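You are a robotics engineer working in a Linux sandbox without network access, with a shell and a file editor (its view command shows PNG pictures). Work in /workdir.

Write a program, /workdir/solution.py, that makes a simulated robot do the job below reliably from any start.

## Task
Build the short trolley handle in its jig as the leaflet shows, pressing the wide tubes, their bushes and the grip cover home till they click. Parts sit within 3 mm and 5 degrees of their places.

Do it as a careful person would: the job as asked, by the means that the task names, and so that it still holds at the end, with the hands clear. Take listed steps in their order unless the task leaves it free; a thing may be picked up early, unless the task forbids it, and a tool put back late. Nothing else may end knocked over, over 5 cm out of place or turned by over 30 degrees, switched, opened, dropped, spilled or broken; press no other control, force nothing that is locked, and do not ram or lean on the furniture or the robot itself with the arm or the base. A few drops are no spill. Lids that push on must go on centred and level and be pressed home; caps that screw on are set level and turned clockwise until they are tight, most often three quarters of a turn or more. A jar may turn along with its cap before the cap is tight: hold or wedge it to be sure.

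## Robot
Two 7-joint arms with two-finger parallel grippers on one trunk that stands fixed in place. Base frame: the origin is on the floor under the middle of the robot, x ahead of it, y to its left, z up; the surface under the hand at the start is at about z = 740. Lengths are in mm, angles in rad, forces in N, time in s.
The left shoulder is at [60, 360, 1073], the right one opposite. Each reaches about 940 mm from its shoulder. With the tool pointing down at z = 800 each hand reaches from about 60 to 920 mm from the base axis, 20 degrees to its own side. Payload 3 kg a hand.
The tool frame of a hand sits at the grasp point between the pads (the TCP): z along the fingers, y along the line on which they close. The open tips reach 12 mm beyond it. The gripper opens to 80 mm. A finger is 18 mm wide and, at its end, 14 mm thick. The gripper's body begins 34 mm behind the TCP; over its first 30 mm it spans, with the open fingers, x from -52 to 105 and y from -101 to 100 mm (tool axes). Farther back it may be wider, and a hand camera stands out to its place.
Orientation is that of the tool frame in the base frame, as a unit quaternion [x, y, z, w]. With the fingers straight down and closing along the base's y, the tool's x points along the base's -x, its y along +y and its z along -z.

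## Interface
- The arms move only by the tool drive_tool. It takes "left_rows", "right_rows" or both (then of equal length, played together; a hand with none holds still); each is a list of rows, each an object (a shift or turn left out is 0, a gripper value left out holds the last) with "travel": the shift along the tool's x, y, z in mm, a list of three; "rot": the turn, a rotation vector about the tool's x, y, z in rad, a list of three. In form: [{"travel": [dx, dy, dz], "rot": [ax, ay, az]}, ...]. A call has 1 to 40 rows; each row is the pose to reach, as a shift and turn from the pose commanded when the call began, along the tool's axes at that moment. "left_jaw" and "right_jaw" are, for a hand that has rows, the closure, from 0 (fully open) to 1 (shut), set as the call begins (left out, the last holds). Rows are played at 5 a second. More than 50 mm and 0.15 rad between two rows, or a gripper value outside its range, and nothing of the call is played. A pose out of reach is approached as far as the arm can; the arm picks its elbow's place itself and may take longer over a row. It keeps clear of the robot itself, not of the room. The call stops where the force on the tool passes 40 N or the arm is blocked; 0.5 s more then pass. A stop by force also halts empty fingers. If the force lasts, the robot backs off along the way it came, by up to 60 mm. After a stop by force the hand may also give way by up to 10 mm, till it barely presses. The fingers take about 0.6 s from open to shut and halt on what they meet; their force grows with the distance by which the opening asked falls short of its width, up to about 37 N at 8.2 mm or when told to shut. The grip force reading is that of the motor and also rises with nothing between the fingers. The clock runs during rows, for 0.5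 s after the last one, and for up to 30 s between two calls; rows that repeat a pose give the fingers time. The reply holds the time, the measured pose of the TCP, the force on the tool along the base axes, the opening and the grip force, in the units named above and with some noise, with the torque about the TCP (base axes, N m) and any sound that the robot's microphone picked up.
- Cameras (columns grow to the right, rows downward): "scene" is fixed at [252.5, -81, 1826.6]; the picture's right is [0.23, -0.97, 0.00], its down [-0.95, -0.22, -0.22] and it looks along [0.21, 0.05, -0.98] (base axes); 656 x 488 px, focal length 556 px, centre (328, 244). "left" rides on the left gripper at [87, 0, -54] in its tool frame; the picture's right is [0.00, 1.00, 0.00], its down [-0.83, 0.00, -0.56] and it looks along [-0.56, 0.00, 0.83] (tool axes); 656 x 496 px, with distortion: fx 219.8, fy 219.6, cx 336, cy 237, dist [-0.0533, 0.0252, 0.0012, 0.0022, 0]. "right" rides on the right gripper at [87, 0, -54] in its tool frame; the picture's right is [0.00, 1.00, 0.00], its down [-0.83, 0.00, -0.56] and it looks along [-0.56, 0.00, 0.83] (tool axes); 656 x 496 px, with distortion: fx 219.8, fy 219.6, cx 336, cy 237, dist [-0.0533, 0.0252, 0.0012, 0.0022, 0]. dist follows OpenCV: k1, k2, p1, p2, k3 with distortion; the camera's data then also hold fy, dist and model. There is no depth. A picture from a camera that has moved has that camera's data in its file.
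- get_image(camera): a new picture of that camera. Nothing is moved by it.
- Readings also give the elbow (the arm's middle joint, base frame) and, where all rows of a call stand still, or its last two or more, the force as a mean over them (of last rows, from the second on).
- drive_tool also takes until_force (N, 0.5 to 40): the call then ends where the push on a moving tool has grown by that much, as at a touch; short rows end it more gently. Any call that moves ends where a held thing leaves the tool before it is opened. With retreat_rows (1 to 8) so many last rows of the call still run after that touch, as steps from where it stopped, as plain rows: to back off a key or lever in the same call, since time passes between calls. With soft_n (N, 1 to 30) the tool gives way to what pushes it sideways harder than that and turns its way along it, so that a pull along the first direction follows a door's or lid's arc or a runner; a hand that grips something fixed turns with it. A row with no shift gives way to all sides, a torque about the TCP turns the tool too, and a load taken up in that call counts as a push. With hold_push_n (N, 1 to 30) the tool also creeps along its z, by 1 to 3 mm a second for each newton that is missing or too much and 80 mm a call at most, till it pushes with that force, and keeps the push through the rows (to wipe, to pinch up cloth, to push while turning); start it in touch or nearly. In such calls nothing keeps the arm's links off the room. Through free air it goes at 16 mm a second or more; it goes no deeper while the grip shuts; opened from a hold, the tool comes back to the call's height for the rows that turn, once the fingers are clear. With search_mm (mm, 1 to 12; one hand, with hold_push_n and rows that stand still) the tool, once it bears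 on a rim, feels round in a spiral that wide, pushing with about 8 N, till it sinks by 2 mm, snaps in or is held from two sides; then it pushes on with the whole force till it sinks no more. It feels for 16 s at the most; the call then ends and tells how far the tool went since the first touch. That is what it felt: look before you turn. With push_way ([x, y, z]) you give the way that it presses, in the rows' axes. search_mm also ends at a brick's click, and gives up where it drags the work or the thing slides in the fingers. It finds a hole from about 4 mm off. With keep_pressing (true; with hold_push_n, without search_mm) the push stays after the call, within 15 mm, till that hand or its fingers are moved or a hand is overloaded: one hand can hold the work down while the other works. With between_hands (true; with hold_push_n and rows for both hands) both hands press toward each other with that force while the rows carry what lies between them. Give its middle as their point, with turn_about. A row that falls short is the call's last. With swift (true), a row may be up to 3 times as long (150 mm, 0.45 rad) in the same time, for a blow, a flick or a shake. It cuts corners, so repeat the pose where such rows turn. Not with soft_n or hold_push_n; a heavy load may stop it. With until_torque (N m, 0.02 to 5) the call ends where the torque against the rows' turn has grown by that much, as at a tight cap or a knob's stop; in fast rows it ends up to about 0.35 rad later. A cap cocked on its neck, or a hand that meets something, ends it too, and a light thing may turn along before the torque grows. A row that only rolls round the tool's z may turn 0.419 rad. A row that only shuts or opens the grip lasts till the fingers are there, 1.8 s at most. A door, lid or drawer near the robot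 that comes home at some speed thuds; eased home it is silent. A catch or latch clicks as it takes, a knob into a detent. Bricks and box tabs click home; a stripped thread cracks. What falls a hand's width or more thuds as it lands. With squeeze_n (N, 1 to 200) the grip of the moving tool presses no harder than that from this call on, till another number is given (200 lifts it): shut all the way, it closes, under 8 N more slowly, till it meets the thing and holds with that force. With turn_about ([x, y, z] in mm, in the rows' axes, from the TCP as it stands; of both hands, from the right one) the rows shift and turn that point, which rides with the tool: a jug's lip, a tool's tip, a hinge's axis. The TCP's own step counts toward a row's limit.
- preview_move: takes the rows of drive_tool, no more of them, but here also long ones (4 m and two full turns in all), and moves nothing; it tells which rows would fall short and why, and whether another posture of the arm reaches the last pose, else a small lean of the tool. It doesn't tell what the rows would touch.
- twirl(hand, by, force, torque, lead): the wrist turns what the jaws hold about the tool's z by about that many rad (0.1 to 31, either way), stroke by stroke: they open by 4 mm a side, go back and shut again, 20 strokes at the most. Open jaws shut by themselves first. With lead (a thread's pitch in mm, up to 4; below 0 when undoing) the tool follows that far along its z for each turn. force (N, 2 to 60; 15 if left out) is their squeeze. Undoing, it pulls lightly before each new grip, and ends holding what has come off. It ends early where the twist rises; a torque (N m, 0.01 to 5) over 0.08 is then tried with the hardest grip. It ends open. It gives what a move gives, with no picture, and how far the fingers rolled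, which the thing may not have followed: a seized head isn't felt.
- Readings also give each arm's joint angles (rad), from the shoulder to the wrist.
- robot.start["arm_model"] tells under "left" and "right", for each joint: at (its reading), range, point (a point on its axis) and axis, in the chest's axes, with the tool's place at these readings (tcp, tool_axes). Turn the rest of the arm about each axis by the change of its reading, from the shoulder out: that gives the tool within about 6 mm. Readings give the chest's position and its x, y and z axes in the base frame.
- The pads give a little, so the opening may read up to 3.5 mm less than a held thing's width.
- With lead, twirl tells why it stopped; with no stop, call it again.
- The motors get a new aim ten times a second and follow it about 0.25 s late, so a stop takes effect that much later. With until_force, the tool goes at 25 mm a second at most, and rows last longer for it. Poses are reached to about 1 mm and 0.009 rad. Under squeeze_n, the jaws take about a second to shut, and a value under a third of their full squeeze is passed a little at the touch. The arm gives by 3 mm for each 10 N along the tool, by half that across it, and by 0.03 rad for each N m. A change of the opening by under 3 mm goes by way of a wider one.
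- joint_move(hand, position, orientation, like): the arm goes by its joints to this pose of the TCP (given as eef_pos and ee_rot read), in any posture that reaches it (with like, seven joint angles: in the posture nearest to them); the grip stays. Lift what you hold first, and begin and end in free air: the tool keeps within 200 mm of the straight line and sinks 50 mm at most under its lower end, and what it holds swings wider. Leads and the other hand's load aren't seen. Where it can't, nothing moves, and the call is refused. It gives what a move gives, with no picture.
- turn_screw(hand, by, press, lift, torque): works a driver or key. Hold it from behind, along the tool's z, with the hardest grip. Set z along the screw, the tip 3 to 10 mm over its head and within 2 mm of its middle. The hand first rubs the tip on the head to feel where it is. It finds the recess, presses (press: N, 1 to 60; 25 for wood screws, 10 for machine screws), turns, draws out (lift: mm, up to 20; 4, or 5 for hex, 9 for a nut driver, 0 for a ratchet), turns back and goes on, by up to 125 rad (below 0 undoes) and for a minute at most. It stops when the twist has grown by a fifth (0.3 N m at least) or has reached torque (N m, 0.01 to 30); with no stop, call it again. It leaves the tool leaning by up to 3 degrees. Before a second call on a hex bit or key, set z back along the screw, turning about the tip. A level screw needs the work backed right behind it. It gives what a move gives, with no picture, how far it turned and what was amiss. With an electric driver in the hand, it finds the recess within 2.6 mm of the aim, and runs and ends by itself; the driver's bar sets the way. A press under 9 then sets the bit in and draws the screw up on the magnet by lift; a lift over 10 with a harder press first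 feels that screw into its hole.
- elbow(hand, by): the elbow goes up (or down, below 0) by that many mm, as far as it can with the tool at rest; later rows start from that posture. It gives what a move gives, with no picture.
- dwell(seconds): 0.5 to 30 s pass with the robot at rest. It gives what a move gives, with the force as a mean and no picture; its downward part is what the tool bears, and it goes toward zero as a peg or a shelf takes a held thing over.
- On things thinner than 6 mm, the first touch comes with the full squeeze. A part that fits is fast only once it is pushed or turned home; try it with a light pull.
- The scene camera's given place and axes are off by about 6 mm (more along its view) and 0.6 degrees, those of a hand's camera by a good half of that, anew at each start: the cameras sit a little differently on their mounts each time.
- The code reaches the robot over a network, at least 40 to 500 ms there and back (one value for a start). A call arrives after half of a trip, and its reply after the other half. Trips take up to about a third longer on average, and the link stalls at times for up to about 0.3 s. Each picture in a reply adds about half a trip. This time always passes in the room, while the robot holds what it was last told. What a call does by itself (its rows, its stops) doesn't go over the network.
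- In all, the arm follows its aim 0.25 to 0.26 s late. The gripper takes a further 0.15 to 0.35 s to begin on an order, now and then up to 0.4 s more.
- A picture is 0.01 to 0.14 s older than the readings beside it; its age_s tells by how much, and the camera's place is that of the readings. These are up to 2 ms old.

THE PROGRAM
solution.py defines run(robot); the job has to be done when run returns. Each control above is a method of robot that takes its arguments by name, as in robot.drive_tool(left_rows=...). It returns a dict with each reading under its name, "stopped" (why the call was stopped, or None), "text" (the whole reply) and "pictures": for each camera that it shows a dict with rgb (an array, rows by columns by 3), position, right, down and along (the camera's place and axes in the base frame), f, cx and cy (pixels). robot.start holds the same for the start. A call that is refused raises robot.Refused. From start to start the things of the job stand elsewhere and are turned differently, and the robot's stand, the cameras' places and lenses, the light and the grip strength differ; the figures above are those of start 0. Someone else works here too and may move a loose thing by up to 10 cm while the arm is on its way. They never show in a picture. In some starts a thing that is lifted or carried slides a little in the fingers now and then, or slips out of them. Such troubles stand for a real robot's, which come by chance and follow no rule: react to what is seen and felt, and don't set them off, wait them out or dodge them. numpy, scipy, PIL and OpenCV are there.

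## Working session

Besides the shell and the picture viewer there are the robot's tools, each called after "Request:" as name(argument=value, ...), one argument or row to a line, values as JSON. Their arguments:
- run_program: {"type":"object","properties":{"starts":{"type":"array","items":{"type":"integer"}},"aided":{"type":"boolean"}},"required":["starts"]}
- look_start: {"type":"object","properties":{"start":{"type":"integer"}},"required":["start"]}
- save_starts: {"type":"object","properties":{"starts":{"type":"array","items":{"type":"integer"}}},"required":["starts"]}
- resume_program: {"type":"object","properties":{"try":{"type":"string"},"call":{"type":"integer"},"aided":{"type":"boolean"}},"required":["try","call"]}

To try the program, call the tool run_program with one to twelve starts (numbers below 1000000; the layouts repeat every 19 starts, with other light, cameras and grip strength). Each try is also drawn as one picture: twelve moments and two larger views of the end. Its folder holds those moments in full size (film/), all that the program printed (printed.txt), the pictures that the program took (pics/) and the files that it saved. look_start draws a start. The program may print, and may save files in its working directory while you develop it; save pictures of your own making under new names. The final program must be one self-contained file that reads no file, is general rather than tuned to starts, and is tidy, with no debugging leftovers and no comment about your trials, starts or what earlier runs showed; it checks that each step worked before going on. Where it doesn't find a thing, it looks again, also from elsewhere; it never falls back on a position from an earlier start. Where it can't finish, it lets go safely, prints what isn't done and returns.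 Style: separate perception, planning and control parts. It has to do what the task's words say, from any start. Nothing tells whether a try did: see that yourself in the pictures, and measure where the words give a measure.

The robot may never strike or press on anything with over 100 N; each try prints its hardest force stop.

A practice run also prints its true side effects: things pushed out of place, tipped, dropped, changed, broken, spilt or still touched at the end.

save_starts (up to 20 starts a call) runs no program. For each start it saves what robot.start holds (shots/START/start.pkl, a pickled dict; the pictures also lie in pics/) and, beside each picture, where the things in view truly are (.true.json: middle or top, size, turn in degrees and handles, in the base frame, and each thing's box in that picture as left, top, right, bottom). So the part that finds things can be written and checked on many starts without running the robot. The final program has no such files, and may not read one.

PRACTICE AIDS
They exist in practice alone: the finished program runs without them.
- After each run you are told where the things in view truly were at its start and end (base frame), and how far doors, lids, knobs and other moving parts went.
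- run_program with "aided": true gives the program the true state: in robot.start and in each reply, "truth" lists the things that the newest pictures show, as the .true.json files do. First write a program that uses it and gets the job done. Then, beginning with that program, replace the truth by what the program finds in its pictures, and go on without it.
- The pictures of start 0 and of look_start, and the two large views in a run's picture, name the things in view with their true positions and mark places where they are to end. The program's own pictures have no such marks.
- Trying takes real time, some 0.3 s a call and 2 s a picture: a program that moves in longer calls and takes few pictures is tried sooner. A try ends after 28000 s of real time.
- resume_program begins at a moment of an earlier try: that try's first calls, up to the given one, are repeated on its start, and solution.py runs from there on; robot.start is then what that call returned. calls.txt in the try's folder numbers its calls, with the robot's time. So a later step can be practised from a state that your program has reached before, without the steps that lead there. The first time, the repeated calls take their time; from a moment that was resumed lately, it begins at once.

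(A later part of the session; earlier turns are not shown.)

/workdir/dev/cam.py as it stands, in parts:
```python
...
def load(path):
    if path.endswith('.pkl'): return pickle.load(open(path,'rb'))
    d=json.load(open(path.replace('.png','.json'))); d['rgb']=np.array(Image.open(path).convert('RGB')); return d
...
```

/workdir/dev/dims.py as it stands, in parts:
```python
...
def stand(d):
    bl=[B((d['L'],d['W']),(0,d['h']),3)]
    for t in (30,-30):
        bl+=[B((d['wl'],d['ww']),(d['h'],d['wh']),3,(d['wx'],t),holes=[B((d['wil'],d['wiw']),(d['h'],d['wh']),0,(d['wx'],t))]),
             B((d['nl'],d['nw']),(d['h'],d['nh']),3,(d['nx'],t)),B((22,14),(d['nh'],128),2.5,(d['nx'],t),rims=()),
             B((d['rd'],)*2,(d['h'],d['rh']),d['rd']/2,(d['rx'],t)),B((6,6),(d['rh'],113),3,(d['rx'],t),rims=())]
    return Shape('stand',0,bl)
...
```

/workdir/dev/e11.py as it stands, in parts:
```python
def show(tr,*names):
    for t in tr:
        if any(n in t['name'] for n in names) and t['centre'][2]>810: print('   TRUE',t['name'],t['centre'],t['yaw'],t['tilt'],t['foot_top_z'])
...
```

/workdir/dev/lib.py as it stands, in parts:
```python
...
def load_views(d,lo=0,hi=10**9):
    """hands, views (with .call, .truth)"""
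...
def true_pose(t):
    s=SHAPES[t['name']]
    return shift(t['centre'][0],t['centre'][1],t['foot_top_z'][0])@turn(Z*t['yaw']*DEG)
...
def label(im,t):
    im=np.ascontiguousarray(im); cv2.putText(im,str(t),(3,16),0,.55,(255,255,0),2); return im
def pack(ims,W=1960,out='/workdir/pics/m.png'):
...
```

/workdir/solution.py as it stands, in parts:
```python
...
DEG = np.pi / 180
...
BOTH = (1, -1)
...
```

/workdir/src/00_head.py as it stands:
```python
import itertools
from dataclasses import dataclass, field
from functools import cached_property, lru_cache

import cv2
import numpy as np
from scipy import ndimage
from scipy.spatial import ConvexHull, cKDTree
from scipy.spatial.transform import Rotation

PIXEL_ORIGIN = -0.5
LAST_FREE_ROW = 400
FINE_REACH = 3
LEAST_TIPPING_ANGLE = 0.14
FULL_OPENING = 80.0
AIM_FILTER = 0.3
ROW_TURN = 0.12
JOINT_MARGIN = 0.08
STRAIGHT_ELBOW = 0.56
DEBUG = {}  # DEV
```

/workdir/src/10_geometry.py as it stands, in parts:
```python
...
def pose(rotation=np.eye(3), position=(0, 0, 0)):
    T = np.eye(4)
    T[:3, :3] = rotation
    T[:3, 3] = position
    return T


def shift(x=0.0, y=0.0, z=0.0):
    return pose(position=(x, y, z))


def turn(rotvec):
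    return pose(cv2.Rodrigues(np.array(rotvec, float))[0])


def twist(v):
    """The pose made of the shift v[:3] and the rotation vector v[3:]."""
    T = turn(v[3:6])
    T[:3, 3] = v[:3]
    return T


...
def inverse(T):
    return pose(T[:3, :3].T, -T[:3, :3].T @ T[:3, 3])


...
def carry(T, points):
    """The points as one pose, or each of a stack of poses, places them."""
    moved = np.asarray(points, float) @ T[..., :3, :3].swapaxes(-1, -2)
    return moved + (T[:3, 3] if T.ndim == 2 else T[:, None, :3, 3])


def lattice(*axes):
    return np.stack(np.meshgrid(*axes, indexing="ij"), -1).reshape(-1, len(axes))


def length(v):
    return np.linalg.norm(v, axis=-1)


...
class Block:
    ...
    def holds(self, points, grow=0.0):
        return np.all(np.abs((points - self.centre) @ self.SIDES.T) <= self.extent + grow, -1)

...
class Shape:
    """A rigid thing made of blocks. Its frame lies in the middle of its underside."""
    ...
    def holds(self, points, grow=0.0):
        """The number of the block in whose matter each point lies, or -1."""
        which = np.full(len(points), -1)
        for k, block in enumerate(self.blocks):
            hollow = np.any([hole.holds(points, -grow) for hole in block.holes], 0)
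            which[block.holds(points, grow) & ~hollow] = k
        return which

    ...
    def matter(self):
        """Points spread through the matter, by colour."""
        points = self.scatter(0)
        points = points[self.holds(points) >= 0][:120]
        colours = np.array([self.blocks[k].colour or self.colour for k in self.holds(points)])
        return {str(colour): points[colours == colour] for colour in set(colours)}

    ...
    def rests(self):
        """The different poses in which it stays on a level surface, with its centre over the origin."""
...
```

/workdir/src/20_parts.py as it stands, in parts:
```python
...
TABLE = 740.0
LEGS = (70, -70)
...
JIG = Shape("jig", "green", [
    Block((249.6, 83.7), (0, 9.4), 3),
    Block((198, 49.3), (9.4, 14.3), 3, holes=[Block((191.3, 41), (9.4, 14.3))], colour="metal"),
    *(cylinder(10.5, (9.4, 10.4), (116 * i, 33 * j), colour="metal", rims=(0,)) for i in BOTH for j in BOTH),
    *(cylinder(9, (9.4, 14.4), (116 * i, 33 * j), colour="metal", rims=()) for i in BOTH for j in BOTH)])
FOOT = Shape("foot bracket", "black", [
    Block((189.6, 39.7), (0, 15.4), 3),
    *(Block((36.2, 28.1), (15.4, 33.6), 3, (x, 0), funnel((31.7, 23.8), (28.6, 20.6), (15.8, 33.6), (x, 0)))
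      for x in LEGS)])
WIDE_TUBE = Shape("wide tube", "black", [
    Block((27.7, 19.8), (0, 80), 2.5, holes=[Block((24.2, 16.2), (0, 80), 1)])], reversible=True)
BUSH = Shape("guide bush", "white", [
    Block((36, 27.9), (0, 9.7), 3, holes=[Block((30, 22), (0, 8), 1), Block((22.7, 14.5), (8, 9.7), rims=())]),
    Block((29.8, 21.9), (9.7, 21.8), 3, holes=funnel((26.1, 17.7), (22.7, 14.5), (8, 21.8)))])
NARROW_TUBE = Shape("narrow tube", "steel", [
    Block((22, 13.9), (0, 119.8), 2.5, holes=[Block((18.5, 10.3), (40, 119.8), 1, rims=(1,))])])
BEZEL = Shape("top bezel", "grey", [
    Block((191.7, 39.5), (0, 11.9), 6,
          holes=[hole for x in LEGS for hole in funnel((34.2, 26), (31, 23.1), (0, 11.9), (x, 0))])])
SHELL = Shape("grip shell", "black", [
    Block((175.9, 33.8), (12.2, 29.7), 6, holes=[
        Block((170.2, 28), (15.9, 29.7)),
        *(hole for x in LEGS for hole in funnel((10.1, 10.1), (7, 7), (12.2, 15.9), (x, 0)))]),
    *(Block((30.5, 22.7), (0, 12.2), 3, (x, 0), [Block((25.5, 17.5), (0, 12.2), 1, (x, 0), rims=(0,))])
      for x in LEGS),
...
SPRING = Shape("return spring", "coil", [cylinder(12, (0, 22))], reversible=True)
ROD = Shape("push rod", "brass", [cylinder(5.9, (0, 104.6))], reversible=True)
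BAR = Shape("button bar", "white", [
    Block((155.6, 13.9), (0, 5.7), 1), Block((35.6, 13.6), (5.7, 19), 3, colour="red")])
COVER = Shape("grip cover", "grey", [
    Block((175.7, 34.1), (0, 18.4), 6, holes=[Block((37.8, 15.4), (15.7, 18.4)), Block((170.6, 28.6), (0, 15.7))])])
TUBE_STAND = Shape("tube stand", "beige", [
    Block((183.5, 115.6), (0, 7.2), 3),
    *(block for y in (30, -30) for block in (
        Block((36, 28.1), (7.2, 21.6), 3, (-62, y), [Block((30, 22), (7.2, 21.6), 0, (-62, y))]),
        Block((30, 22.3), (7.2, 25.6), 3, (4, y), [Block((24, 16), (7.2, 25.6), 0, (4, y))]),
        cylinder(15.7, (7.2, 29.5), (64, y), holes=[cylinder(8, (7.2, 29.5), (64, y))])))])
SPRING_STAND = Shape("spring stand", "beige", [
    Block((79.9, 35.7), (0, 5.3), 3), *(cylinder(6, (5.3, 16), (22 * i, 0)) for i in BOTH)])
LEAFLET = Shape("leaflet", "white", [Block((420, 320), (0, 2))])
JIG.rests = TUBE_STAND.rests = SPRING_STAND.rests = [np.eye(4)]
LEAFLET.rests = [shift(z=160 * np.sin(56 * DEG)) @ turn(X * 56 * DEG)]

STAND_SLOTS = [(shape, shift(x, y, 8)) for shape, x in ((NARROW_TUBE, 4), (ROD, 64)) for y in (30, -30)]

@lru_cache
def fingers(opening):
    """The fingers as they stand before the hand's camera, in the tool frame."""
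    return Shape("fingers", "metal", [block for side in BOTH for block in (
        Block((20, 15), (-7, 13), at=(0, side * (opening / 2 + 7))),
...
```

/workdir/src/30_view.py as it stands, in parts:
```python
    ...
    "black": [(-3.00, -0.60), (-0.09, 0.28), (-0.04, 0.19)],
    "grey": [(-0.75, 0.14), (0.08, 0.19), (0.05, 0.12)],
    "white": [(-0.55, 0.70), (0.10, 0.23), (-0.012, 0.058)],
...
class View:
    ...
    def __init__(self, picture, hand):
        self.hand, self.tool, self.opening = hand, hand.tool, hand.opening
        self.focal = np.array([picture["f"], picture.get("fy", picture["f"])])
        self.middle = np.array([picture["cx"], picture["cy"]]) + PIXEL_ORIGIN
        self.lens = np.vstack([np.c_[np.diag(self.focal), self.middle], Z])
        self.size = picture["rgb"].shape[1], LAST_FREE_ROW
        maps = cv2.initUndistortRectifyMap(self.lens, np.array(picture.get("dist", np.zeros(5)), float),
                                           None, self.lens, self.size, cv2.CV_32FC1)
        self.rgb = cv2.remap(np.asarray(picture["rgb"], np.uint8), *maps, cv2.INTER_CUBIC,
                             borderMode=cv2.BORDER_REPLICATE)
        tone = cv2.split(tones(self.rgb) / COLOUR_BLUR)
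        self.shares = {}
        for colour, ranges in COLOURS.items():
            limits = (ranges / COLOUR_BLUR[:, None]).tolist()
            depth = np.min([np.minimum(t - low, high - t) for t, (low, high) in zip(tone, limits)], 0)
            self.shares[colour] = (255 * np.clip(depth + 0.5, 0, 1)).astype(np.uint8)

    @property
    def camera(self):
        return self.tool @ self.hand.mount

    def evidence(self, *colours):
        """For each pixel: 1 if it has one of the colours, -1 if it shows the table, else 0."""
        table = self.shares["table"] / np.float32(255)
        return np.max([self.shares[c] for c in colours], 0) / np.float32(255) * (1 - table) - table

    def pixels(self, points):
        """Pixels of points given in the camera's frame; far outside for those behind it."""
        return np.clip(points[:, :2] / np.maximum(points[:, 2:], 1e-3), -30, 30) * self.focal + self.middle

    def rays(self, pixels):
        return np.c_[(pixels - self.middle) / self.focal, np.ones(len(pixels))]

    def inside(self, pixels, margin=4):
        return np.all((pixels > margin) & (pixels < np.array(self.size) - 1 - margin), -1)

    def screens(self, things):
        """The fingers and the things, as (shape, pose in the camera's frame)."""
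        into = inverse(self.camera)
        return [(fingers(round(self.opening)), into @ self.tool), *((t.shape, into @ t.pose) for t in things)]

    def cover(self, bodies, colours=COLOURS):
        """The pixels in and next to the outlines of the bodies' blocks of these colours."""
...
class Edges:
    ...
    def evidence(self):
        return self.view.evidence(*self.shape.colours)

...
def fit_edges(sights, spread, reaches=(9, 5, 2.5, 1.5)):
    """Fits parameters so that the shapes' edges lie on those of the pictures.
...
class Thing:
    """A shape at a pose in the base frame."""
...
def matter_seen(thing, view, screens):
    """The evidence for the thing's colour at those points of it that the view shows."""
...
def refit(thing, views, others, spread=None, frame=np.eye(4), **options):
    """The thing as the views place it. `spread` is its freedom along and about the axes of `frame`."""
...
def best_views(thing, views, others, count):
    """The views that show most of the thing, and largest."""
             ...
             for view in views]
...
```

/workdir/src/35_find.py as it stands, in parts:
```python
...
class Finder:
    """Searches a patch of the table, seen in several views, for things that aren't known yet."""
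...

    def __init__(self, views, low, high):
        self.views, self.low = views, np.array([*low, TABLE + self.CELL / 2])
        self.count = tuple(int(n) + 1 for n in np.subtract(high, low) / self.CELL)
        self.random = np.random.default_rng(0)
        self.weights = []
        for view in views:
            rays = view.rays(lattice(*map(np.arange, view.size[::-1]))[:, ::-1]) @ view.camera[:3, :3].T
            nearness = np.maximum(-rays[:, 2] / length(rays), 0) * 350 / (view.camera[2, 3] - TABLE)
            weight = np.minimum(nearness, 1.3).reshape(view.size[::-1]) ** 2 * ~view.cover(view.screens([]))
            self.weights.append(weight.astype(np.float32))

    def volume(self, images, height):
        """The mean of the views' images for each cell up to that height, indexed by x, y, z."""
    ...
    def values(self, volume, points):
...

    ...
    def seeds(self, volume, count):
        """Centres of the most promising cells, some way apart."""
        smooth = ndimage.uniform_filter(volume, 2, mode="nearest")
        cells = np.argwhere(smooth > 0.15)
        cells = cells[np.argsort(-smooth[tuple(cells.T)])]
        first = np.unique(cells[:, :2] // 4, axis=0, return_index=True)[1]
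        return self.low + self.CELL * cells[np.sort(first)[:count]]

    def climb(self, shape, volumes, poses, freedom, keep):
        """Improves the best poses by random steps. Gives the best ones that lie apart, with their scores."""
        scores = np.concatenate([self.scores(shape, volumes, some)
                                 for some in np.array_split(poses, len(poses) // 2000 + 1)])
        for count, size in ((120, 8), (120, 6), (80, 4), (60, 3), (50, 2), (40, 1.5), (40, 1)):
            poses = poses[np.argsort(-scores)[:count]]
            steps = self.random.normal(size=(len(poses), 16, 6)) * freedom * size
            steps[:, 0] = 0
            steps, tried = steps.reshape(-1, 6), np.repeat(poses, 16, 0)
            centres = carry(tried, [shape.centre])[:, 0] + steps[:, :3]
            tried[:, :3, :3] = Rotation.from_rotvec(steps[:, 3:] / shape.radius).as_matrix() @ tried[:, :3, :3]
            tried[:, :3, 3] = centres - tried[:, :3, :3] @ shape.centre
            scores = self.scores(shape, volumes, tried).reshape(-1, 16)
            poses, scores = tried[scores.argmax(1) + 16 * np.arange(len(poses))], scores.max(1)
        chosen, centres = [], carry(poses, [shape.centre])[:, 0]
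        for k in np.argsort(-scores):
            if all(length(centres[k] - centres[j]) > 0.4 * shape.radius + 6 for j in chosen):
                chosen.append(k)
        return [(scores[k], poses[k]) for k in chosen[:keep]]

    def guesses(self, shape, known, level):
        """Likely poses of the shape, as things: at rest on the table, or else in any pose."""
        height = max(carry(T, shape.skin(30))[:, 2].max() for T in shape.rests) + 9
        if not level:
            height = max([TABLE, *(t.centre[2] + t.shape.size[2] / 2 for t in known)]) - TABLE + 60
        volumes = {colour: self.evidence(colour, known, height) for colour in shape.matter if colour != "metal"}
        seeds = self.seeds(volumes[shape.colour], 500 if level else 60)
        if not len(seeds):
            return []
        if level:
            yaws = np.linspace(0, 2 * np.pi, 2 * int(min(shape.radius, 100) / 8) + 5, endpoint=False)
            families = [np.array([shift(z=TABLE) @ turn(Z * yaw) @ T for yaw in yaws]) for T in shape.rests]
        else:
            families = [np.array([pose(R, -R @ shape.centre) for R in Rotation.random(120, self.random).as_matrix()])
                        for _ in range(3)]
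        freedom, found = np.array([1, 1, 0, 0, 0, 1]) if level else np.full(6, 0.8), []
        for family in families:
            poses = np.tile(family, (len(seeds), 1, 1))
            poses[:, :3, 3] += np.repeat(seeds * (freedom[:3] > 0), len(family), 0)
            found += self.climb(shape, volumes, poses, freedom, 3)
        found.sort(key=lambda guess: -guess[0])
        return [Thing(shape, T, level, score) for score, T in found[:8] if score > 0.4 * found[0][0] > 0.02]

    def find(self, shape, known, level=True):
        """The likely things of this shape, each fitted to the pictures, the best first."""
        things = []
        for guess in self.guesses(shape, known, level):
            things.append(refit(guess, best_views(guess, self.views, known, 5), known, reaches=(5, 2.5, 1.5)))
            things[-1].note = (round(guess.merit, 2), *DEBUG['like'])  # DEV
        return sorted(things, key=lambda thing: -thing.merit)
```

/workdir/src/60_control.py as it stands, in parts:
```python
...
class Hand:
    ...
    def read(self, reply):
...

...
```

View /workdir/pics/m.png

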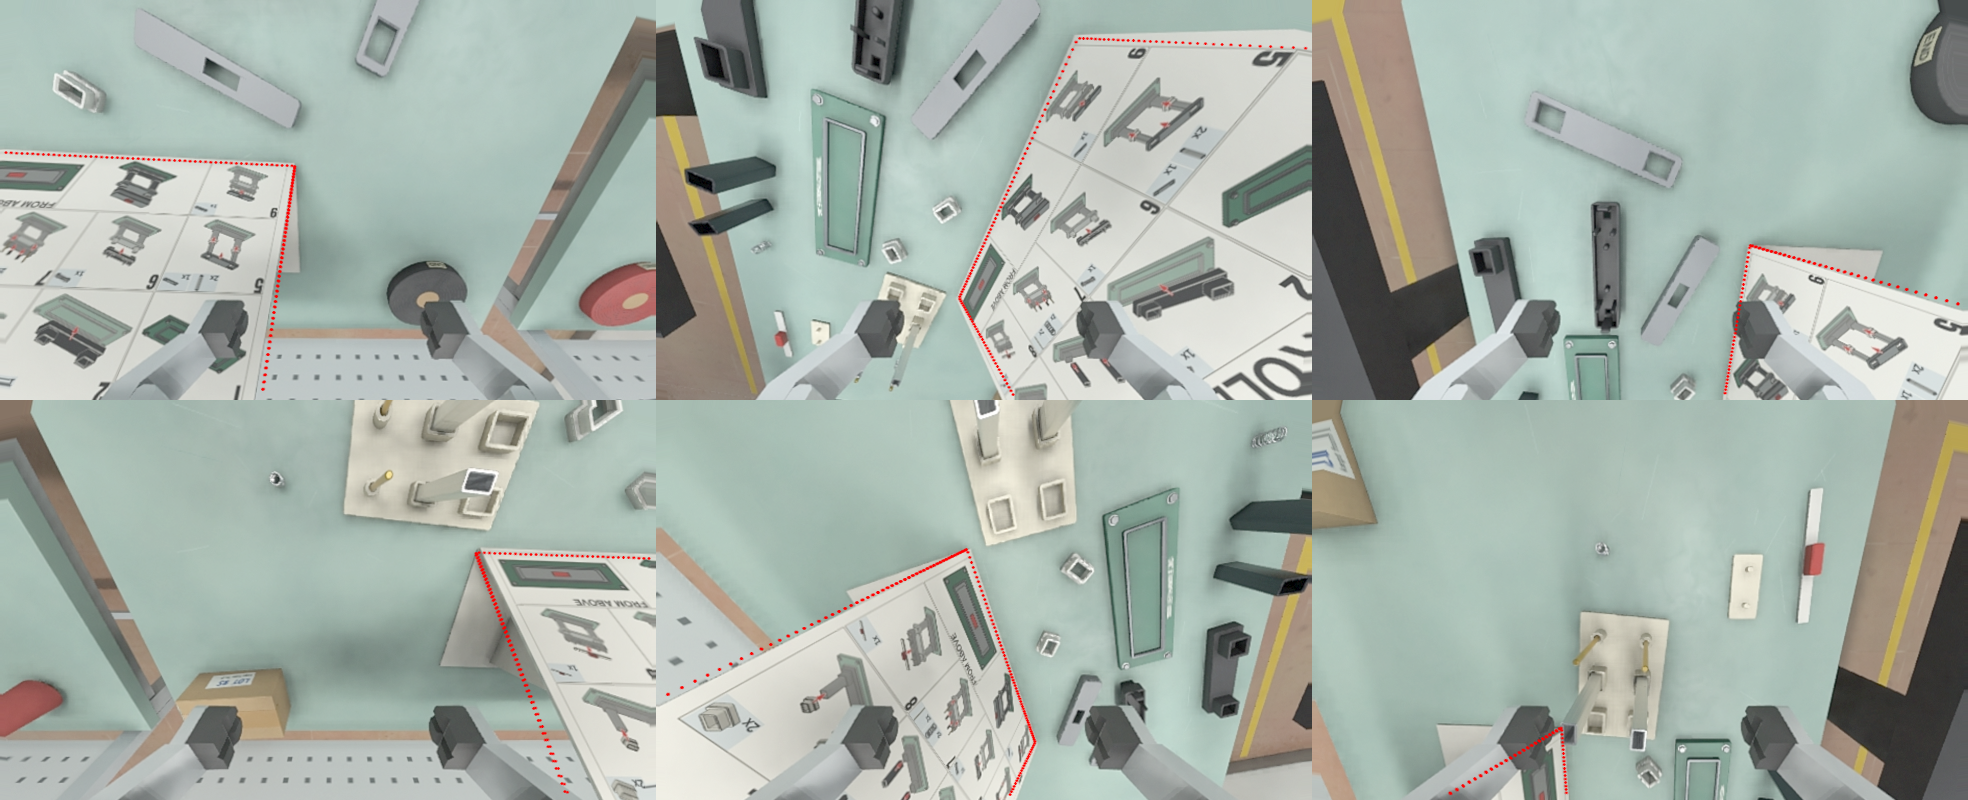

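```bash
cd /workdir && python - <<'E'
s=open('/workdir/src/20_parts.py').read()
s=s.replace('''LEAFLET.rests = [shift(z=160 * np.sin(56 * DEG)) @ turn(X * 56 * DEG)]
''','''LEAFLET.rests = [turn(X * 55 * DEG) @ shift(y=160)]
LEAFLET.matter = {"white": lattice(np.linspace(-206, 206, 16), (-157, -152, -145, -130, -100), [1])}
LEAFLET.halo = carry(inverse(LEAFLET.rests[0]), np.vstack([
    lattice(np.linspace(-200, 200, 16), (-4, -10, -25), [2]), lattice((-235, -215, 215, 235), (10, 30, 50), [2])]))
''')
s=s.replace('WIDE_TUBE = Shape("wide tube", "black"','WIDE_TUBE = Shape("wide tube", "gloss"')
s=s.replace('''

@lru_cache
def fingers''','''

@dataclass(frozen=True)
class Step:
    """One part going to its seat, `x` along the jig and `z` over the table."""

    shape: Shape
    x: float
    z: float
    entry: float            # how far over its seat it first meets the others
    press: float = 8.0      # the force that seats it
    drop: float = 0.0       # from how far over its seat it slides home by itself
    clicks: bool = False

    @property
    def seat(self):
        return shift(self.x, 0, self.z)


STEPS = [
    Step(FOOT, 0, 10, entry=5),
    *(Step(WIDE_TUBE, x, 26, entry=18, press=12, clicks=True) for x in LEGS),
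    *(Step(BUSH, x, 98, entry=8, press=12, clicks=True) for x in LEGS),
    *(Step(NARROW_TUBE, x, 26, entry=94) for x in LEGS),
    Step(BEZEL, 0, 108, entry=38),
    Step(SHELL, 0, 134, entry=12),
    *(Step(SPRING, 30 * side, 150, entry=12, press=0, drop=4) for side in BOTH),
    *(Step(ROD, x, 66, entry=84, press=0, drop=36) for x in LEGS),
    Step(BAR, 0, 172, entry=6, press=0),
    Step(COVER, 0, 164, entry=14, press=12, clicks=True)]


@lru_cache
def fingers''')
open('/workdir/src/20_parts.py','w').write(s)

s=open('/workdir/src/30_view.py').read()
s=s.replace('''    "grey": [''','''    "gloss": [(-3.00, 0.20), (0.07, 0.28), (0.05, 0.20)],
    "grey": [''')
s=s.replace('''            self.shares[colour] = (255 * np.clip(depth + 0.5, 0, 1)).astype(np.uint8)
''','''            self.shares[colour] = (255 * np.clip(depth + 0.5, 0, 1)).astype(np.uint8)
        self.shares["gloss"] = np.maximum(self.shares["gloss"], self.shares["black"])
''')
s=s.replace('''    @property
    def centre(self):
        return carry(self.pose, self.shape.centre)
''','''    @property
    def centre(self):
        return carry(self.pose, self.shape.centre)

    def skin(self, step):
        return carry(self.pose, self.shape.skin(step))

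    def overlaps(self, other):
        points = carry(inverse(other.pose) @ self.pose, np.vstack(list(self.shape.matter.values())))
        return np.mean(other.shape.holds(points) >= 0) > 0.15 or length(self.centre - other.centre) < min(
            *self.shape.size, *other.shape.size) * 0.8
''')
open('/workdir/src/30_view.py','w').write(s)

s=open('/workdir/src/35_find.py').read()
s=s.replace('''    def __init__(self, views, low, high):
        self.views, self.low = views, np.array([*low, TABLE + self.CELL / 2])
        self.count = tuple(int(n) + 1 for n in np.subtract(high, low) / self.CELL)
''','''    def __init__(self, views, middle, reach):
        self.views, self.low = views, np.array([*np.subtract(middle[:2], reach), TABLE + self.CELL / 2])
        self.count = tuple(int(2 * half / self.CELL) + 1 for half in reach)
        self.places = (self.low[:2] + self.CELL * lattice(*map(np.arange, self.count))).reshape(*self.count, 2)
        self.allowed = np.ones(self.count, bool)
''')
s=s.replace("cells = np.argwhere(smooth > 0.15)","cells = np.argwhere((smooth > 0.15) & self.allowed[..., None])")
s=s.replace("height = max(carry(T, shape.skin(30))[:, 2].max() for T in shape.rests) + 9","height = max(carry(T, np.vstack([shape.halo, *shape.matter.values()]))[:, 2].max() for T in shape.rests)")
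s=s.replace("height = max([TABLE, *(t.centre[2] + t.shape.size[2] / 2 for t in known)]) - TABLE + 60","height = max(t.skin(50)[:, 2].max() for t in known if t.shape is not LEAFLET) - TABLE + 60")
s+='''
    def table_outline(self):
        """The corners of the largest stretch of bare table in the patch."""
        bare = self.volume([view.shares["table"] / np.float32(255) for view in self.views], 0)[..., 0] > 0.25
        labels, _ = ndimage.label(ndimage.binary_opening(bare, iterations=4))
        largest = labels == np.bincount(labels.ravel())[1:].argmax() + 1
        return cv2.convexHull(self.places[largest].astype(np.float32))[:, 0]

    def clutter(self, known):
        """The top points of whatever stands on the table besides the known things."""
        images = [np.minimum(1 - view.shares["table"] / np.float32(127.5), ~view.cover(view.screens(known)))
                  for view in self.views]
        layers = np.cumprod(self.volume(images, 130) > 0.55, 2).sum(2) * self.allowed
        layers = ndimage.grey_opening(layers, 3)
        return np.c_[self.places[layers > 1], TABLE + self.CELL * layers[layers > 1]]


def calibrate(hands, views, jig, others, **options):
    """Fits the places of the cameras on the hands, and that of the jig, to the views of the jig."""
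    def jig_pose(x):
        return jig.pose @ twist(x[:6])

    def mount(hand, x):
        return hand.mount @ twist(x[6 + 6 * hands.index(hand):])

    sights = [(view, JIG, lambda x, view=view: inverse(view.tool @ mount(view.hand, x)) @ jig_pose(x),
               view.screens(others)) for view in views if length(view.camera[:3, 3] - jig.centre) < 450]
    x = fit_edges(sights, [8, 8, 0, 0, 0, 0.05] + [4, 4, 8, 0.008, 0.008, 0.008] * len(hands), **options)
    jig.pose = jig_pose(x)
    for hand in hands:
        hand.mount = mount(hand, x)


class World:
    """What is known of the table and the things on it."""

    def __init__(self):
        self.jig, self.fixtures = None, []
        self.loose, self.built = [], []
        self.frame = None                   # of the handle, which has some play in the jig
        self.clutter = np.zeros((0, 3))
        self.sides = np.array([[0.0, 0.0, -1e4]])
        self.clues = []                     # places from which parts have gone

    def things(self, *but):
        return [thing for thing in (*self.fixtures, *self.built, *self.loose) if thing not in but]

    def inland(self, places):
        """How far the places lie from the table's edge."""
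        return -(places[..., :2] @ self.sides[:, :2].T + self.sides[:, 2]).max(-1)

    def missing(self, shape):
        return sum(step.shape is shape for step in STEPS) - sum(thing.shape is shape for thing in self.things())

    def find_jig(self, views):
        found = Finder(views, *WORK_AREA).guesses(JIG, [], True)
        if found and found[0].merit > 0.2:
            self.jig = found[0]
            self.fixtures.append(self.jig)

    def take_stock(self, views):
        """Finds the table's edges, the leaflet, the stands and the parts."""
        finder = Finder(views, *WORK_AREA)
        self.sides = ConvexHull(finder.table_outline()).equations
        for shape in (LEAFLET, TUBE_STAND, SPRING_STAND):
            found = finder.find(shape, self.things())[:1]
            log('fixture', *found)  # DEV
            if found and found[0].merit > 0.3:
                self.fixtures.append(self.fill_stand(found[0], views) if shape is TUBE_STAND else found[0])
        self.discover(finder)
        self.clutter = finder.clutter(self.things())

    def fill_stand(self, stand, views):
        """Settles which way round the tube stand is, and adds the parts that stand in it."""
        views, ways = best_views(stand, views, self.things(), 6), []
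        for half_turn in TUBE_STAND.symmetries:
            parts = [Thing(shape, stand.pose @ half_turn @ slot, False) for shape, slot in STAND_SLOTS]
            way = refit(Thing(TUBE_STAND, stand.pose @ half_turn), views, self.things() + parts)
            parts = [refit(part, views, [way, *(other for other in parts if other is not part)],
                           [3, 3, 0, 0.05, 0.05, 0.03], reaches=(5, 2.5, 1.5)) for part in parts]
            ways.append([way, *parts])
        stand, *parts = max(ways, key=lambda way: sum(thing.merit for thing in way))
        log('stand', stand, *parts)  # DEV
        self.loose += [part for part in parts if part.merit > DOUBTFUL]
        return stand

    def discover(self, finder, any_pose=False):
        """Adds those of the missing parts that the finder's views show."""
        finder.allowed = self.inland(finder.places) > 5
        for shape in (BAR, FOOT, SHELL, BEZEL, COVER, WIDE_TUBE, NARROW_TUBE, ROD, BUSH, SPRING):
            found = finder.find(shape, self.things()) if self.missing(shape) else []
            if any_pose and sum(thing.merit > SURE for thing in found) < self.missing(shape):
                found += finder.find(shape, self.things(), level=False)
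            for thing in sorted(found, key=lambda t: -t.merit - 0.04 * t.level - 0.04 * (t.pose[2, 2] > 0.9)):
                take = self.missing(shape) and thing.merit > LIKELY and not any(map(thing.overlaps, self.things()))
                log('  found' if take else '  -', thing)  # DEV
                if take:
                    self.loose.append(thing)
                    gaps, _ = cKDTree(thing.skin(5)[:, :2]).query(self.clutter[:, :2])
                    self.clutter = self.clutter[gaps > 15]

    def lose(self, thing, place):
        log('lose', thing, place)  # DEV
        self.loose = [other for other in self.loose if other is not thing]
        self.clues.append(place)

    def audit(self, view, held):
        """Drops the loose parts in whose place the view shows bare table."""
        for thing in self.loose:
            if length(view.camera[:3, 3] - thing.centre) < 25 * min(thing.shape.size) + 100:
                seen = matter_seen(thing, view, view.screens(self.things(thing) + held))
                if len(seen) > 60 and seen.mean() < -0.6:
                    self.lose(thing, thing.centre)

    def measure_handle(self, views):
        """Fits the place of the parts in the jig, as one piece."""
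        seats = [inverse(self.frame) @ part.pose for part in self.built]
        sights = [(view, part.shape, lambda x, into=inverse(view.camera) @ self.frame, seat=seat: into @ twist(x) @ seat,
                   view.screens(self.things(part)))
                  for view in views for part, seat in zip(self.built, seats) if not part.shape.round]
        self.frame = self.frame @ twist(fit_edges(sights, [1, 1, 0, 0, 0, 0.01], (2.5, 1.5)))
        for part, seat in zip(self.built, seats):
            part.pose = self.frame @ seat
'''
open('/workdir/src/35_find.py','w').write(s)
s=open('/workdir/src/00_head.py').read()
s=s.replace("DEBUG = {}  # DEV\n",'''WORK_AREA = (750.0, 100.0), (420.0, 720.0)
DOUBTFUL, LIKELY, SURE = 0.3, 0.42, 0.6
DEBUG = {}  # DEV
def log(*a): pass  # DEV
''')
open('/workdir/src/00_head.py','w').write(s)
E
cat > dev/fmt.py <<'E'


# ---- development log ----
np.set_printoptions(precision=2, suppress=True, linewidth=170)
def fmt(a):
    if isinstance(a, Thing):
        up = a.pose[2, :3]; yaw = np.arctan2(a.pose[1, 0], a.pose[0, 0]) / DEG
        return f"<{a.shape.name} {a.centre.round(1)} yaw {yaw:.1f}" + ('' if up[2] > .99999 else f" up {up.round(2)}") + ('' if a.level else ' free') + f" m {a.merit:.2f} {np.array(getattr(a, 'note', ()))}>"
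    if isinstance(a, np.ndarray) and a.shape == (4, 4):
        h = -a[:3, 0] if a[2, 2] < 0 else a[:3, 0]
        return f"T({a[:3, 3].round(1)} yaw {np.arctan2(h[1], h[0]) / DEG:.1f} pitch {np.arcsin(h[2]) / DEG:.1f} roll {np.arcsin(a[2, 1]) / DEG:.1f})"
    if isinstance(a, (float, np.floating)): return f'{a:.2f}'
    return str(a)
E
cat >> dev/lib.py <<'E'
exec(open('/workdir/dev/fmt.py').read())
LOG=[]
def log(*a):
    LOG.append(' '.join(map(fmt,a)))
    if os.environ.get('V'): print(LOG[-1])
E
cat > dev/t7.py <<'E'
exec(open('/workdir/dev/lib.py').read())
cv2.setNumThreads(1)
cal=pickle.load(open('keep/cal0.pkl','rb'))
for s in map(int,sys.argv[1:]):
    t0=time.time(); H,views=load_views(f'keep/sv/{s}'); _,J,tt=cal[s]
    W=World(); W.find_jig(views[:8]); m=W.jig.merit; calibrate(list(H.values()),views,W.jig,[],reaches=(12,9,5,2.5,1.5))
    W.take_stock(views)
    def d(t): return min([length(t.centre-o['centre']) for o in tt if o['name']==t.shape.name]+[length(t.pose[:3,3]-J[:3,3]) if t.shape is JIG else 999])
    print(s,'%.0fs'%(time.time()-t0),' '.join(f"{t.shape.name.split()[0][:3]+t.shape.name.split()[-1][:2]}:{d(t):.1f}/{t.merit*100:.0f}"+('' if t.pose[2,2]>.99 else '^') for t in W.things()),'MISSING' *any(W.missing(q.shape) for q in STEPS),len(W.clutter),flush=True)
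    pickle.dump(([(t.shape.name,t.pose,t.level) for t in W.things()],W.clutter,W.sides,{k:h.mount for k,h in H.items()}),open(f'keep/sv/{s}/world.pkl','wb'))
E
python dev/t7.py 0 1 2 3 4 5 6 7 8 9 > /tmp/a.txt 2>&1 & python dev/t7.py 10 11 12 13 14 15 16 17 18 > /tmp/b.txt 2>&1; wait; cat /tmp/a.txt /tmp/b.txt
```

```text
0 11s jigji:0.4/51 leale:3.1/53^ tubst:0.3/82 sprst:0.1/80 nartu:1.2/70 nartu:0.3/69 pusro:0.8/77 pusro:0.5/79 butba:0.6/72 foobr:1.3/76 grish:1.4/62 topbe:1.5/77 grico:0.5/73 widtu:1.0/68 widtu:0.8/66 guibu:0.9/73 guibu:0.9/70 retsp:1.0/71 retsp:1.3/67  4068
1 11s jigji:0.4/59 leale:2.7/51^ tubst:0.4/73 sprst:1.6/69 nartu:2.1/60 nartu:1.3/63 pusro:3.0/74 pusro:1.5/64 butba:0.9/61 foobr:0.4/83 grish:1.1/67 topbe:0.8/80 grico:0.3/75 widtu:0.8/79^ widtu:2.3/54 guibu:2.7/59 guibu:2.7/49^ retsp:1.8/66 retsp:1.4/58  3462
2 12s jigji:0.5/48 leale:2.7/47^ tubst:0.9/81 sprst:0.7/84 nartu:1.1/76 nartu:1.4/73 pusro:1.1/86 pusro:1.0/78 butba:1.0/78 foobr:0.9/80 grish:1.5/67 topbe:1.7/78 grico:1.6/75 widtu:2.3/74 guibu:0.4/76 guibu:0.9/68 retsp:1.6/63 retsp:0.5/53 MISSING 4676
3 15s jigji:0.4/58 leale:3.5/48^ tubst:1.5/79 sprst:1.0/83 nartu:1.3/70 nartu:1.4/67 pusro:1.1/85 pusro:1.0/73 butba:1.4/76 foobr:0.8/81 grish:0.2/67 topbe:0.1/75 grico:1.5/75 widtu:0.4/65 widtu:1.6/48 guibu:0.7/78 guibu:6.7/50^ retsp:1.2/66 retsp:2.1/64  3507
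4 13s jigji:0.5/59 leale:5.0/48^ tubst:0.7/81 sprst:0.6/81 nartu:0.1/72 nartu:1.2/78 pusro:0.6/83 pusro:0.8/87 butba:0.8/77 foobr:0.7/83 grish:0.3/66 topbe:0.5/81 grico:1.3/75 widtu:0.9/83^ widtu:1.0/59 guibu:0.6/77 guibu:0.6/74 retsp:0.7/78 retsp:2.2/59  4501
5 12s jigji:0.2/49 leale:3.5/59^ tubst:0.9/77 sprst:1.4/79 nartu:2.4/74 nartu:1.8/69 pusro:1.5/80 pusro:1.4/67 butba:0.6/71 foobr:0.8/79 grish:1.9/50 topbe:0.9/75 grico:2.1/69 widtu:0.5/63 widtu:0.7/57 guibu:0.9/71 guibu:5.2/48^ retsp:0.6/69 retsp:1.4/68  2981
6 14s jigji:0.3/51 leale:1.9/56^ tubst:0.3/74 sprst:1.8/70 nartu:0.9/66 nartu:2.0/70 pusro:2.3/75 pusro:1.4/75 butba:1.7/62 foobr:0.5/83 grish:0.3/71 topbe:0.7/78 grico:1.1/76 widtu:2.3/56 guibu:0.6/77 guibu:0.9/66 retsp:1.5/71 retsp:1.1/68 MISSING 3192
7 14s jigji:0.1/48 leale:2.0/58^ tubst:0.3/81 sprst:1.4/80 nartu:0.9/73 nartu:1.7/72 pusro:0.7/82 pusro:0.8/83 butba:0.6/72 foobr:0.7/86 grish:0.4/63 topbe:1.4/76 grico:0.5/73 widtu:0.3/89^ widtu:0.8/62 guibu:0.2/75 guibu:1.2/69 retsp:1.7/66 retsp:1.6/66  1033
8 15s jigji:0.1/58 leale:3.9/54^ tubst:1.4/83 sprst:0.8/70 nartu:0.4/76 nartu:1.2/72 pusro:1.6/86 pusro:0.5/86 butba:1.0/66 foobr:0.3/83 grish:0.2/65 topbe:0.3/80 grico:0.4/76 widtu:0.9/70 guibu:0.2/76 guibu:1.1/74 retsp:1.2/67 retsp:1.2/66 MISSING 4231
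9 14s jigji:0.7/51 leale:2.9/50^ tubst:0.7/77 sprst:1.8/73 nartu:1.5/65 nartu:2.0/66 pusro:1.7/78 pusro:1.6/74 butba:1.3/67 foobr:1.1/79 grish:1.4/65 topbe:0.1/77 grico:1.1/76 widtu:0.8/65 guibu:0.6/70 guibu:1.0/68 retsp:0.3/68 retsp:0.4/68 MISSING 2908
10 11s jigji:0.2/59 leale:2.4/58^ tubst:0.8/83 sprst:0.9/79 nartu:0.7/70 nartu:0.8/67 pusro:0.5/85 pusro:0.7/83 butba:0.5/80 foobr:0.6/79 grish:0.8/69 topbe:0.3/83 grico:0.5/77 widtu:0.5/73 guibu:0.7/77 guibu:2.8/50^ retsp:1.1/74 retsp:1.4/73 MISSING 3686
11 10s jigji:0.6/51 leale:3.5/54^ tubst:1.1/70 sprst:1.8/64 nartu:1.5/56 nartu:3.0/56 pusro:1.0/66 pusro:2.6/61 butba:0.8/67 foobr:1.0/81 grish:1.0/70 topbe:0.3/76 grico:0.5/79 widtu:0.2/63 guibu:1.2/76 guibu:1.6/63 retsp:1.5/66 retsp:1.6/53 MISSING 3628
12 11s jigji:0.2/49 leale:1.6/50^ tubst:0.3/81 sprst:1.5/78 nartu:0.3/68 nartu:0.6/72 pusro:0.3/88 pusro:0.6/85 butba:0.8/73 foobr:0.2/79 grish:0.8/65 topbe:0.5/80 grico:1.0/76 widtu:1.0/77 widtu:0.0/65 guibu:0.5/73 guibu:1.5/70 retsp:0.5/75 retsp:0.9/59  2534
13 15s jigji:0.6/57 leale:5.8/52^ tubst:0.7/78 sprst:2.2/72 nartu:2.4/64 nartu:2.3/59 pusro:2.7/75 pusro:1.8/73 butba:0.9/74 foobr:1.1/81 grish:0.3/61 topbe:0.8/76 grico:0.4/72 widtu:0.5/70 widtu:0.8/55 guibu:0.5/75 guibu:1.2/68 retsp:1.7/71 retsp:3.0/66  4409
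14 13s jigji:0.5/61 leale:2.8/52^ tubst:1.0/80 sprst:1.2/77 nartu:1.0/65 nartu:0.8/68 pusro:0.8/81 pusro:1.2/86 butba:1.3/73 foobr:0.7/82 grish:0.3/69 topbe:0.5/83 grico:0.4/76 widtu:0.2/71 widtu:5.2/67^ guibu:1.8/74 guibu:0.8/71 retsp:1.3/69 retsp:2.1/69  4005
15 13s jigji:0.1/60 leale:3.6/57^ tubst:0.7/77 sprst:1.0/61 nartu:0.2/68 nartu:1.1/72 pusro:1.1/82 pusro:1.1/81 butba:1.1/74 foobr:0.8/85 grish:0.8/69 topbe:1.2/78 grico:0.7/73 widtu:0.6/71 guibu:0.4/70 guibu:1.2/69 retsp:1.4/68 retsp:2.6/66 MISSING 3046
16 14s jigji:0.2/57 leale:4.1/48^ tubst:0.3/81 sprst:0.6/51 nartu:1.0/62 nartu:0.7/72 pusro:0.9/86 pusro:0.7/83 butba:1.2/66 foobr:0.6/79 grish:0.3/71 topbe:0.4/79 grico:0.7/78 widtu:1.4/71 widtu:0.3/64 guibu:2.5/54^ guibu:3.1/53^ retsp:0.9/70 retsp:0.4/66  230
17 15s jigji:0.5/53 leale:5.0/57^ tubst:1.1/79 sprst:0.9/79 nartu:1.0/70 nartu:0.9/70 pusro:1.0/84 pusro:1.4/81 butba:0.7/72 foobr:0.7/83 grish:1.1/62 topbe:0.1/76 grico:0.4/75 widtu:0.5/69 widtu:0.2/63 guibu:1.4/74 guibu:0.9/73 retsp:1.5/68 retsp:2.6/66  3473
18 14s jigji:0.4/56 leale:6.0/56^ tubst:0.9/78 sprst:0.4/78 nartu:2.5/69 nartu:2.9/71 pusro:2.7/87 pusro:2.5/76 butba:0.6/78 foobr:0.5/88 grish:0.2/70 topbe:0.5/81 grico:0.6/80 widtu:1.1/70 widtu:1.2/59 guibu:0.5/70 guibu:2.4/52^ retsp:2.0/69 retsp:0.8/66  3575
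```

```bash
cd /workdir && python - <<'E'
s=open('/workdir/src/35_find.py').read()
s=s.replace('''            poses = poses[np.argsort(-scores)[:count]]
''','''            poses = poses[np.argsort(-scores)]
            squares = np.unique(carry(poses, [shape.centre])[:, 0, :2] // 60, axis=0, return_inverse=True)[1].ravel()
            rivals = np.cumsum(squares[:, None] == np.arange(squares.max() + 1), 0)[np.arange(len(poses)), squares]
            poses = poses[rivals <= count // 6][:count]
''')
a=s.index("    def discover(");b=s.index("    def lose(")
s=s[:a]+'''    def discover(self, finder, any_pose=False):
        """Adds those of the missing parts that the finder's views show."""
        finder.allowed = self.inland(finder.places) > 5
        for shape in (BAR, FOOT, SHELL, BEZEL, COVER, WIDE_TUBE, NARROW_TUBE, ROD, BUSH, SPRING):
            while self.missing(shape):
                found = finder.find(shape, self.things())
                if any_pose and not any(thing.merit > SURE for thing in found):
                    found += finder.find(shape, self.things(), level=False)
                found = [t for t in found if t.merit > LIKELY and not any(map(t.overlaps, self.things()))]
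                if not found:
                    break
                self.add(max(found, key=plausibility))

    def add(self, thing):
        log('found', thing)  # DEV
        self.loose.append(thing)
        gaps, _ = cKDTree(thing.skin(5)[:, :2]).query(self.clutter[:, :2])
        self.clutter = self.clutter[gaps > 15]

'''+s[b:]
s=s.replace('''        return sorted(things, key=lambda thing: -thing.merit)
''','''        for t in sorted(things, key=lambda thing: -thing.merit)[:4]: log('    ?', t)  # DEV
        return sorted(things, key=lambda thing: -thing.merit)
''')
s=s.replace('''def calibrate(''','''def plausibility(thing):
    """Its merit, with a little more for lying level and the right way up."""
    return thing.merit + 0.04 * thing.level + 0.04 * (thing.pose[2, 2] > 0.9)


def calibrate(''')
open('/workdir/src/35_find.py','w').write(s)
E
sed -i "s/for t in W.things()),'MISSING'/for t in W.things() if t.shape is not LEAFLET and (t.merit<.56 or d(t)>2.5 or t.pose[2,2]<.99)),'MISSING'/" dev/t7.py
python dev/t7.py 0 1 2 3 4 5 6 7 8 9 > /tmp/a.txt 2>&1 & python dev/t7.py 10 11 12 13 14 15 16 17 18 > /tmp/b.txt 2>&1; wait; cat /tmp/a.txt /tmp/b.txt
```

```text
0 18s jigji:0.4/50  4073
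1 16s pusro:2.9/74 widtu:0.8/79^ widtu:2.6/53 guibu:2.7/58 guibu:2.5/49^  3463
2 18s jigji:0.5/47 retsp:0.6/53 MISSING 4677
3 17s   3507
4 17s widtu:0.9/83^  4501
5 17s jigji:0.2/49 grish:1.8/50  2980
6 18s jigji:0.3/50 guibu:3.8/61  3126
7 18s jigji:0.1/48 widtu:0.3/89^  1033
8 19s   4203
9 17s jigji:0.7/51  2859
10 17s  MISSING 3683
11 16s jigji:0.6/50 nartu:3.0/56 pusro:2.6/61 retsp:1.6/53  3564
12 16s jigji:0.2/49  2558
13 16s pusro:2.7/75 widtu:0.8/55 retsp:3.0/66  4409
14 17s widtu:5.2/66^  4005
15 18s retsp:2.6/67  2976
16 17s sprst:0.7/53  229
17 19s jigji:0.5/53 retsp:2.6/66  3477
18 19s jigji:0.4/56 nartu:2.5/69 nartu:2.9/71 pusro:2.7/87 pusro:2.5/76  3561
```

```bash
cd /workdir && V=1 python dev/t7.py 2 10 | grep -i "wide" ; cat > dev/t8.py <<'E'
exec(open('/workdir/dev/lib.py').read())
cal=pickle.load(open('keep/cal0.pkl','rb')); ims=[]
for s in (2,10):
    H,views=load_views(f'keep/sv/{s}'); mounts,J,tt=cal[s]
    for k in H: H[k].mount=mounts[k]
    for t in tt:
        if t['name']=='wide tube':
            th=Thing(WIDE_TUBE,true_pose(t)); print(fmt(th))
            for v in best_views(th,views,[],5):
                p=v.pixels(carry(inverse(v.camera),th.skin(20))); lo=np.maximum(p.min(0)-12,0).astype(int); hi=(p.max(0)+12).astype(int); sl=np.s_[lo[1]:hi[1],lo[0]:hi[0]]
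                ims.append(cv2.resize(np.vstack([(255*(v.rgb[sl]/255)**.6),np.dstack([127+127*v.evidence('gloss')[sl]]*3)]).astype(np.uint8),None,fx=2,fy=2))
pack(ims,W=1800)
E
python dev/t8.py
```

```text
    ? <wide tube [486.6 181.2 780. ] yaw -88.1 m 0.73 [0.78 0.87 0.   0.6 ]>
    ? <wide tube [ 695.  -241.4  780. ] yaw -141.2 m 0.67 [0.64 0.72 0.05 0.67]>
    ? <wide tube [1004.2  612.3  749.9] yaw -130.1 up [ 0. -1.  0.] m 0.42 [0.54 0.87 0.34 0.3 ]>
    ? <wide tube [1010.6  666.4  749.9] yaw 23.4 up [ 0. -1.  0.] m 0.34 [0.54 0.92 0.48 0.24]>
found <wide tube [486.6 181.2 780. ] yaw -88.1 m 0.73 [0.78 0.87 0.   0.6 ]>
    ? <wide tube [ 698.5 -241.9  780. ] yaw 91.7 m 0.41 [0.65 0.71 0.21 0.31]>
    ? <wide tube [1010.6  666.2  749.9] yaw 23.4 up [ 0. -1.  0.] m 0.34 [0.54 0.92 0.48 0.24]>
    ? <wide tube [1026.3  701.7  749.9] yaw 112.7 up [ 0. -1.  0.] m 0.31 [0.54 0.84 0.42 0.21]>
    ? <wide tube [1021.5  703.2  753.8] yaw 24.5 up [1. 0. 0.] m 0.31 [0.5  0.78 0.38 0.21]>
    ? <wide tube [677. -23. 780.] yaw 87.9 m 0.71 [0.67 0.76 0.   0.65]>
    ? <wide tube [703.   78.1 780. ] yaw -69.5 m 0.62 [0.72 0.82 0.06 0.47]>
    ? <wide tube [1005.4  510.6  749.9] yaw 47.9 up [ 0. -1.  0.] m 0.44 [0.47 0.84 0.24 0.28]>
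    ? <wide tube [1015.4  597.1  753.8] yaw 26.3 up [1. 0. 0.] m 0.40 [0.5  0.85 0.31 0.26]>
found <wide tube [677. -23. 780.] yaw 87.9 m 0.71 [0.67 0.76 0.   0.65]>
    ? <wide tube [700.7  80.7 780. ] yaw -99.2 m 0.40 [0.72 0.72 0.24 0.33]>
    ? <wide tube [1018.4  593.7  753.8] yaw 25.7 up [1. 0. 0.] m 0.39 [0.5  0.94 0.46 0.3 ]>
    ? <wide tube [1042.1  605.9  753.8] yaw 0.8 up [1. 0. 0.] m 0.38 [0.47 0.85 0.33 0.23]>
    ? <wide tube [1020.2  589.9  749.9] yaw 116.4 up [ 0. -1.  0.] m 0.35 [0.52 0.94 0.52 0.28]>
<wide tube [486. 179. 780.] yaw 91.0 m 0.00 []>
<wide tube [ 695. -242.  780.] yaw -143.0 m 0.00 []>
<wide tube [677. -23. 780.] yaw -93.0 m 0.00 []>
<wide tube [704.  79. 780.] yaw -52.0 m 0.00 []>
```

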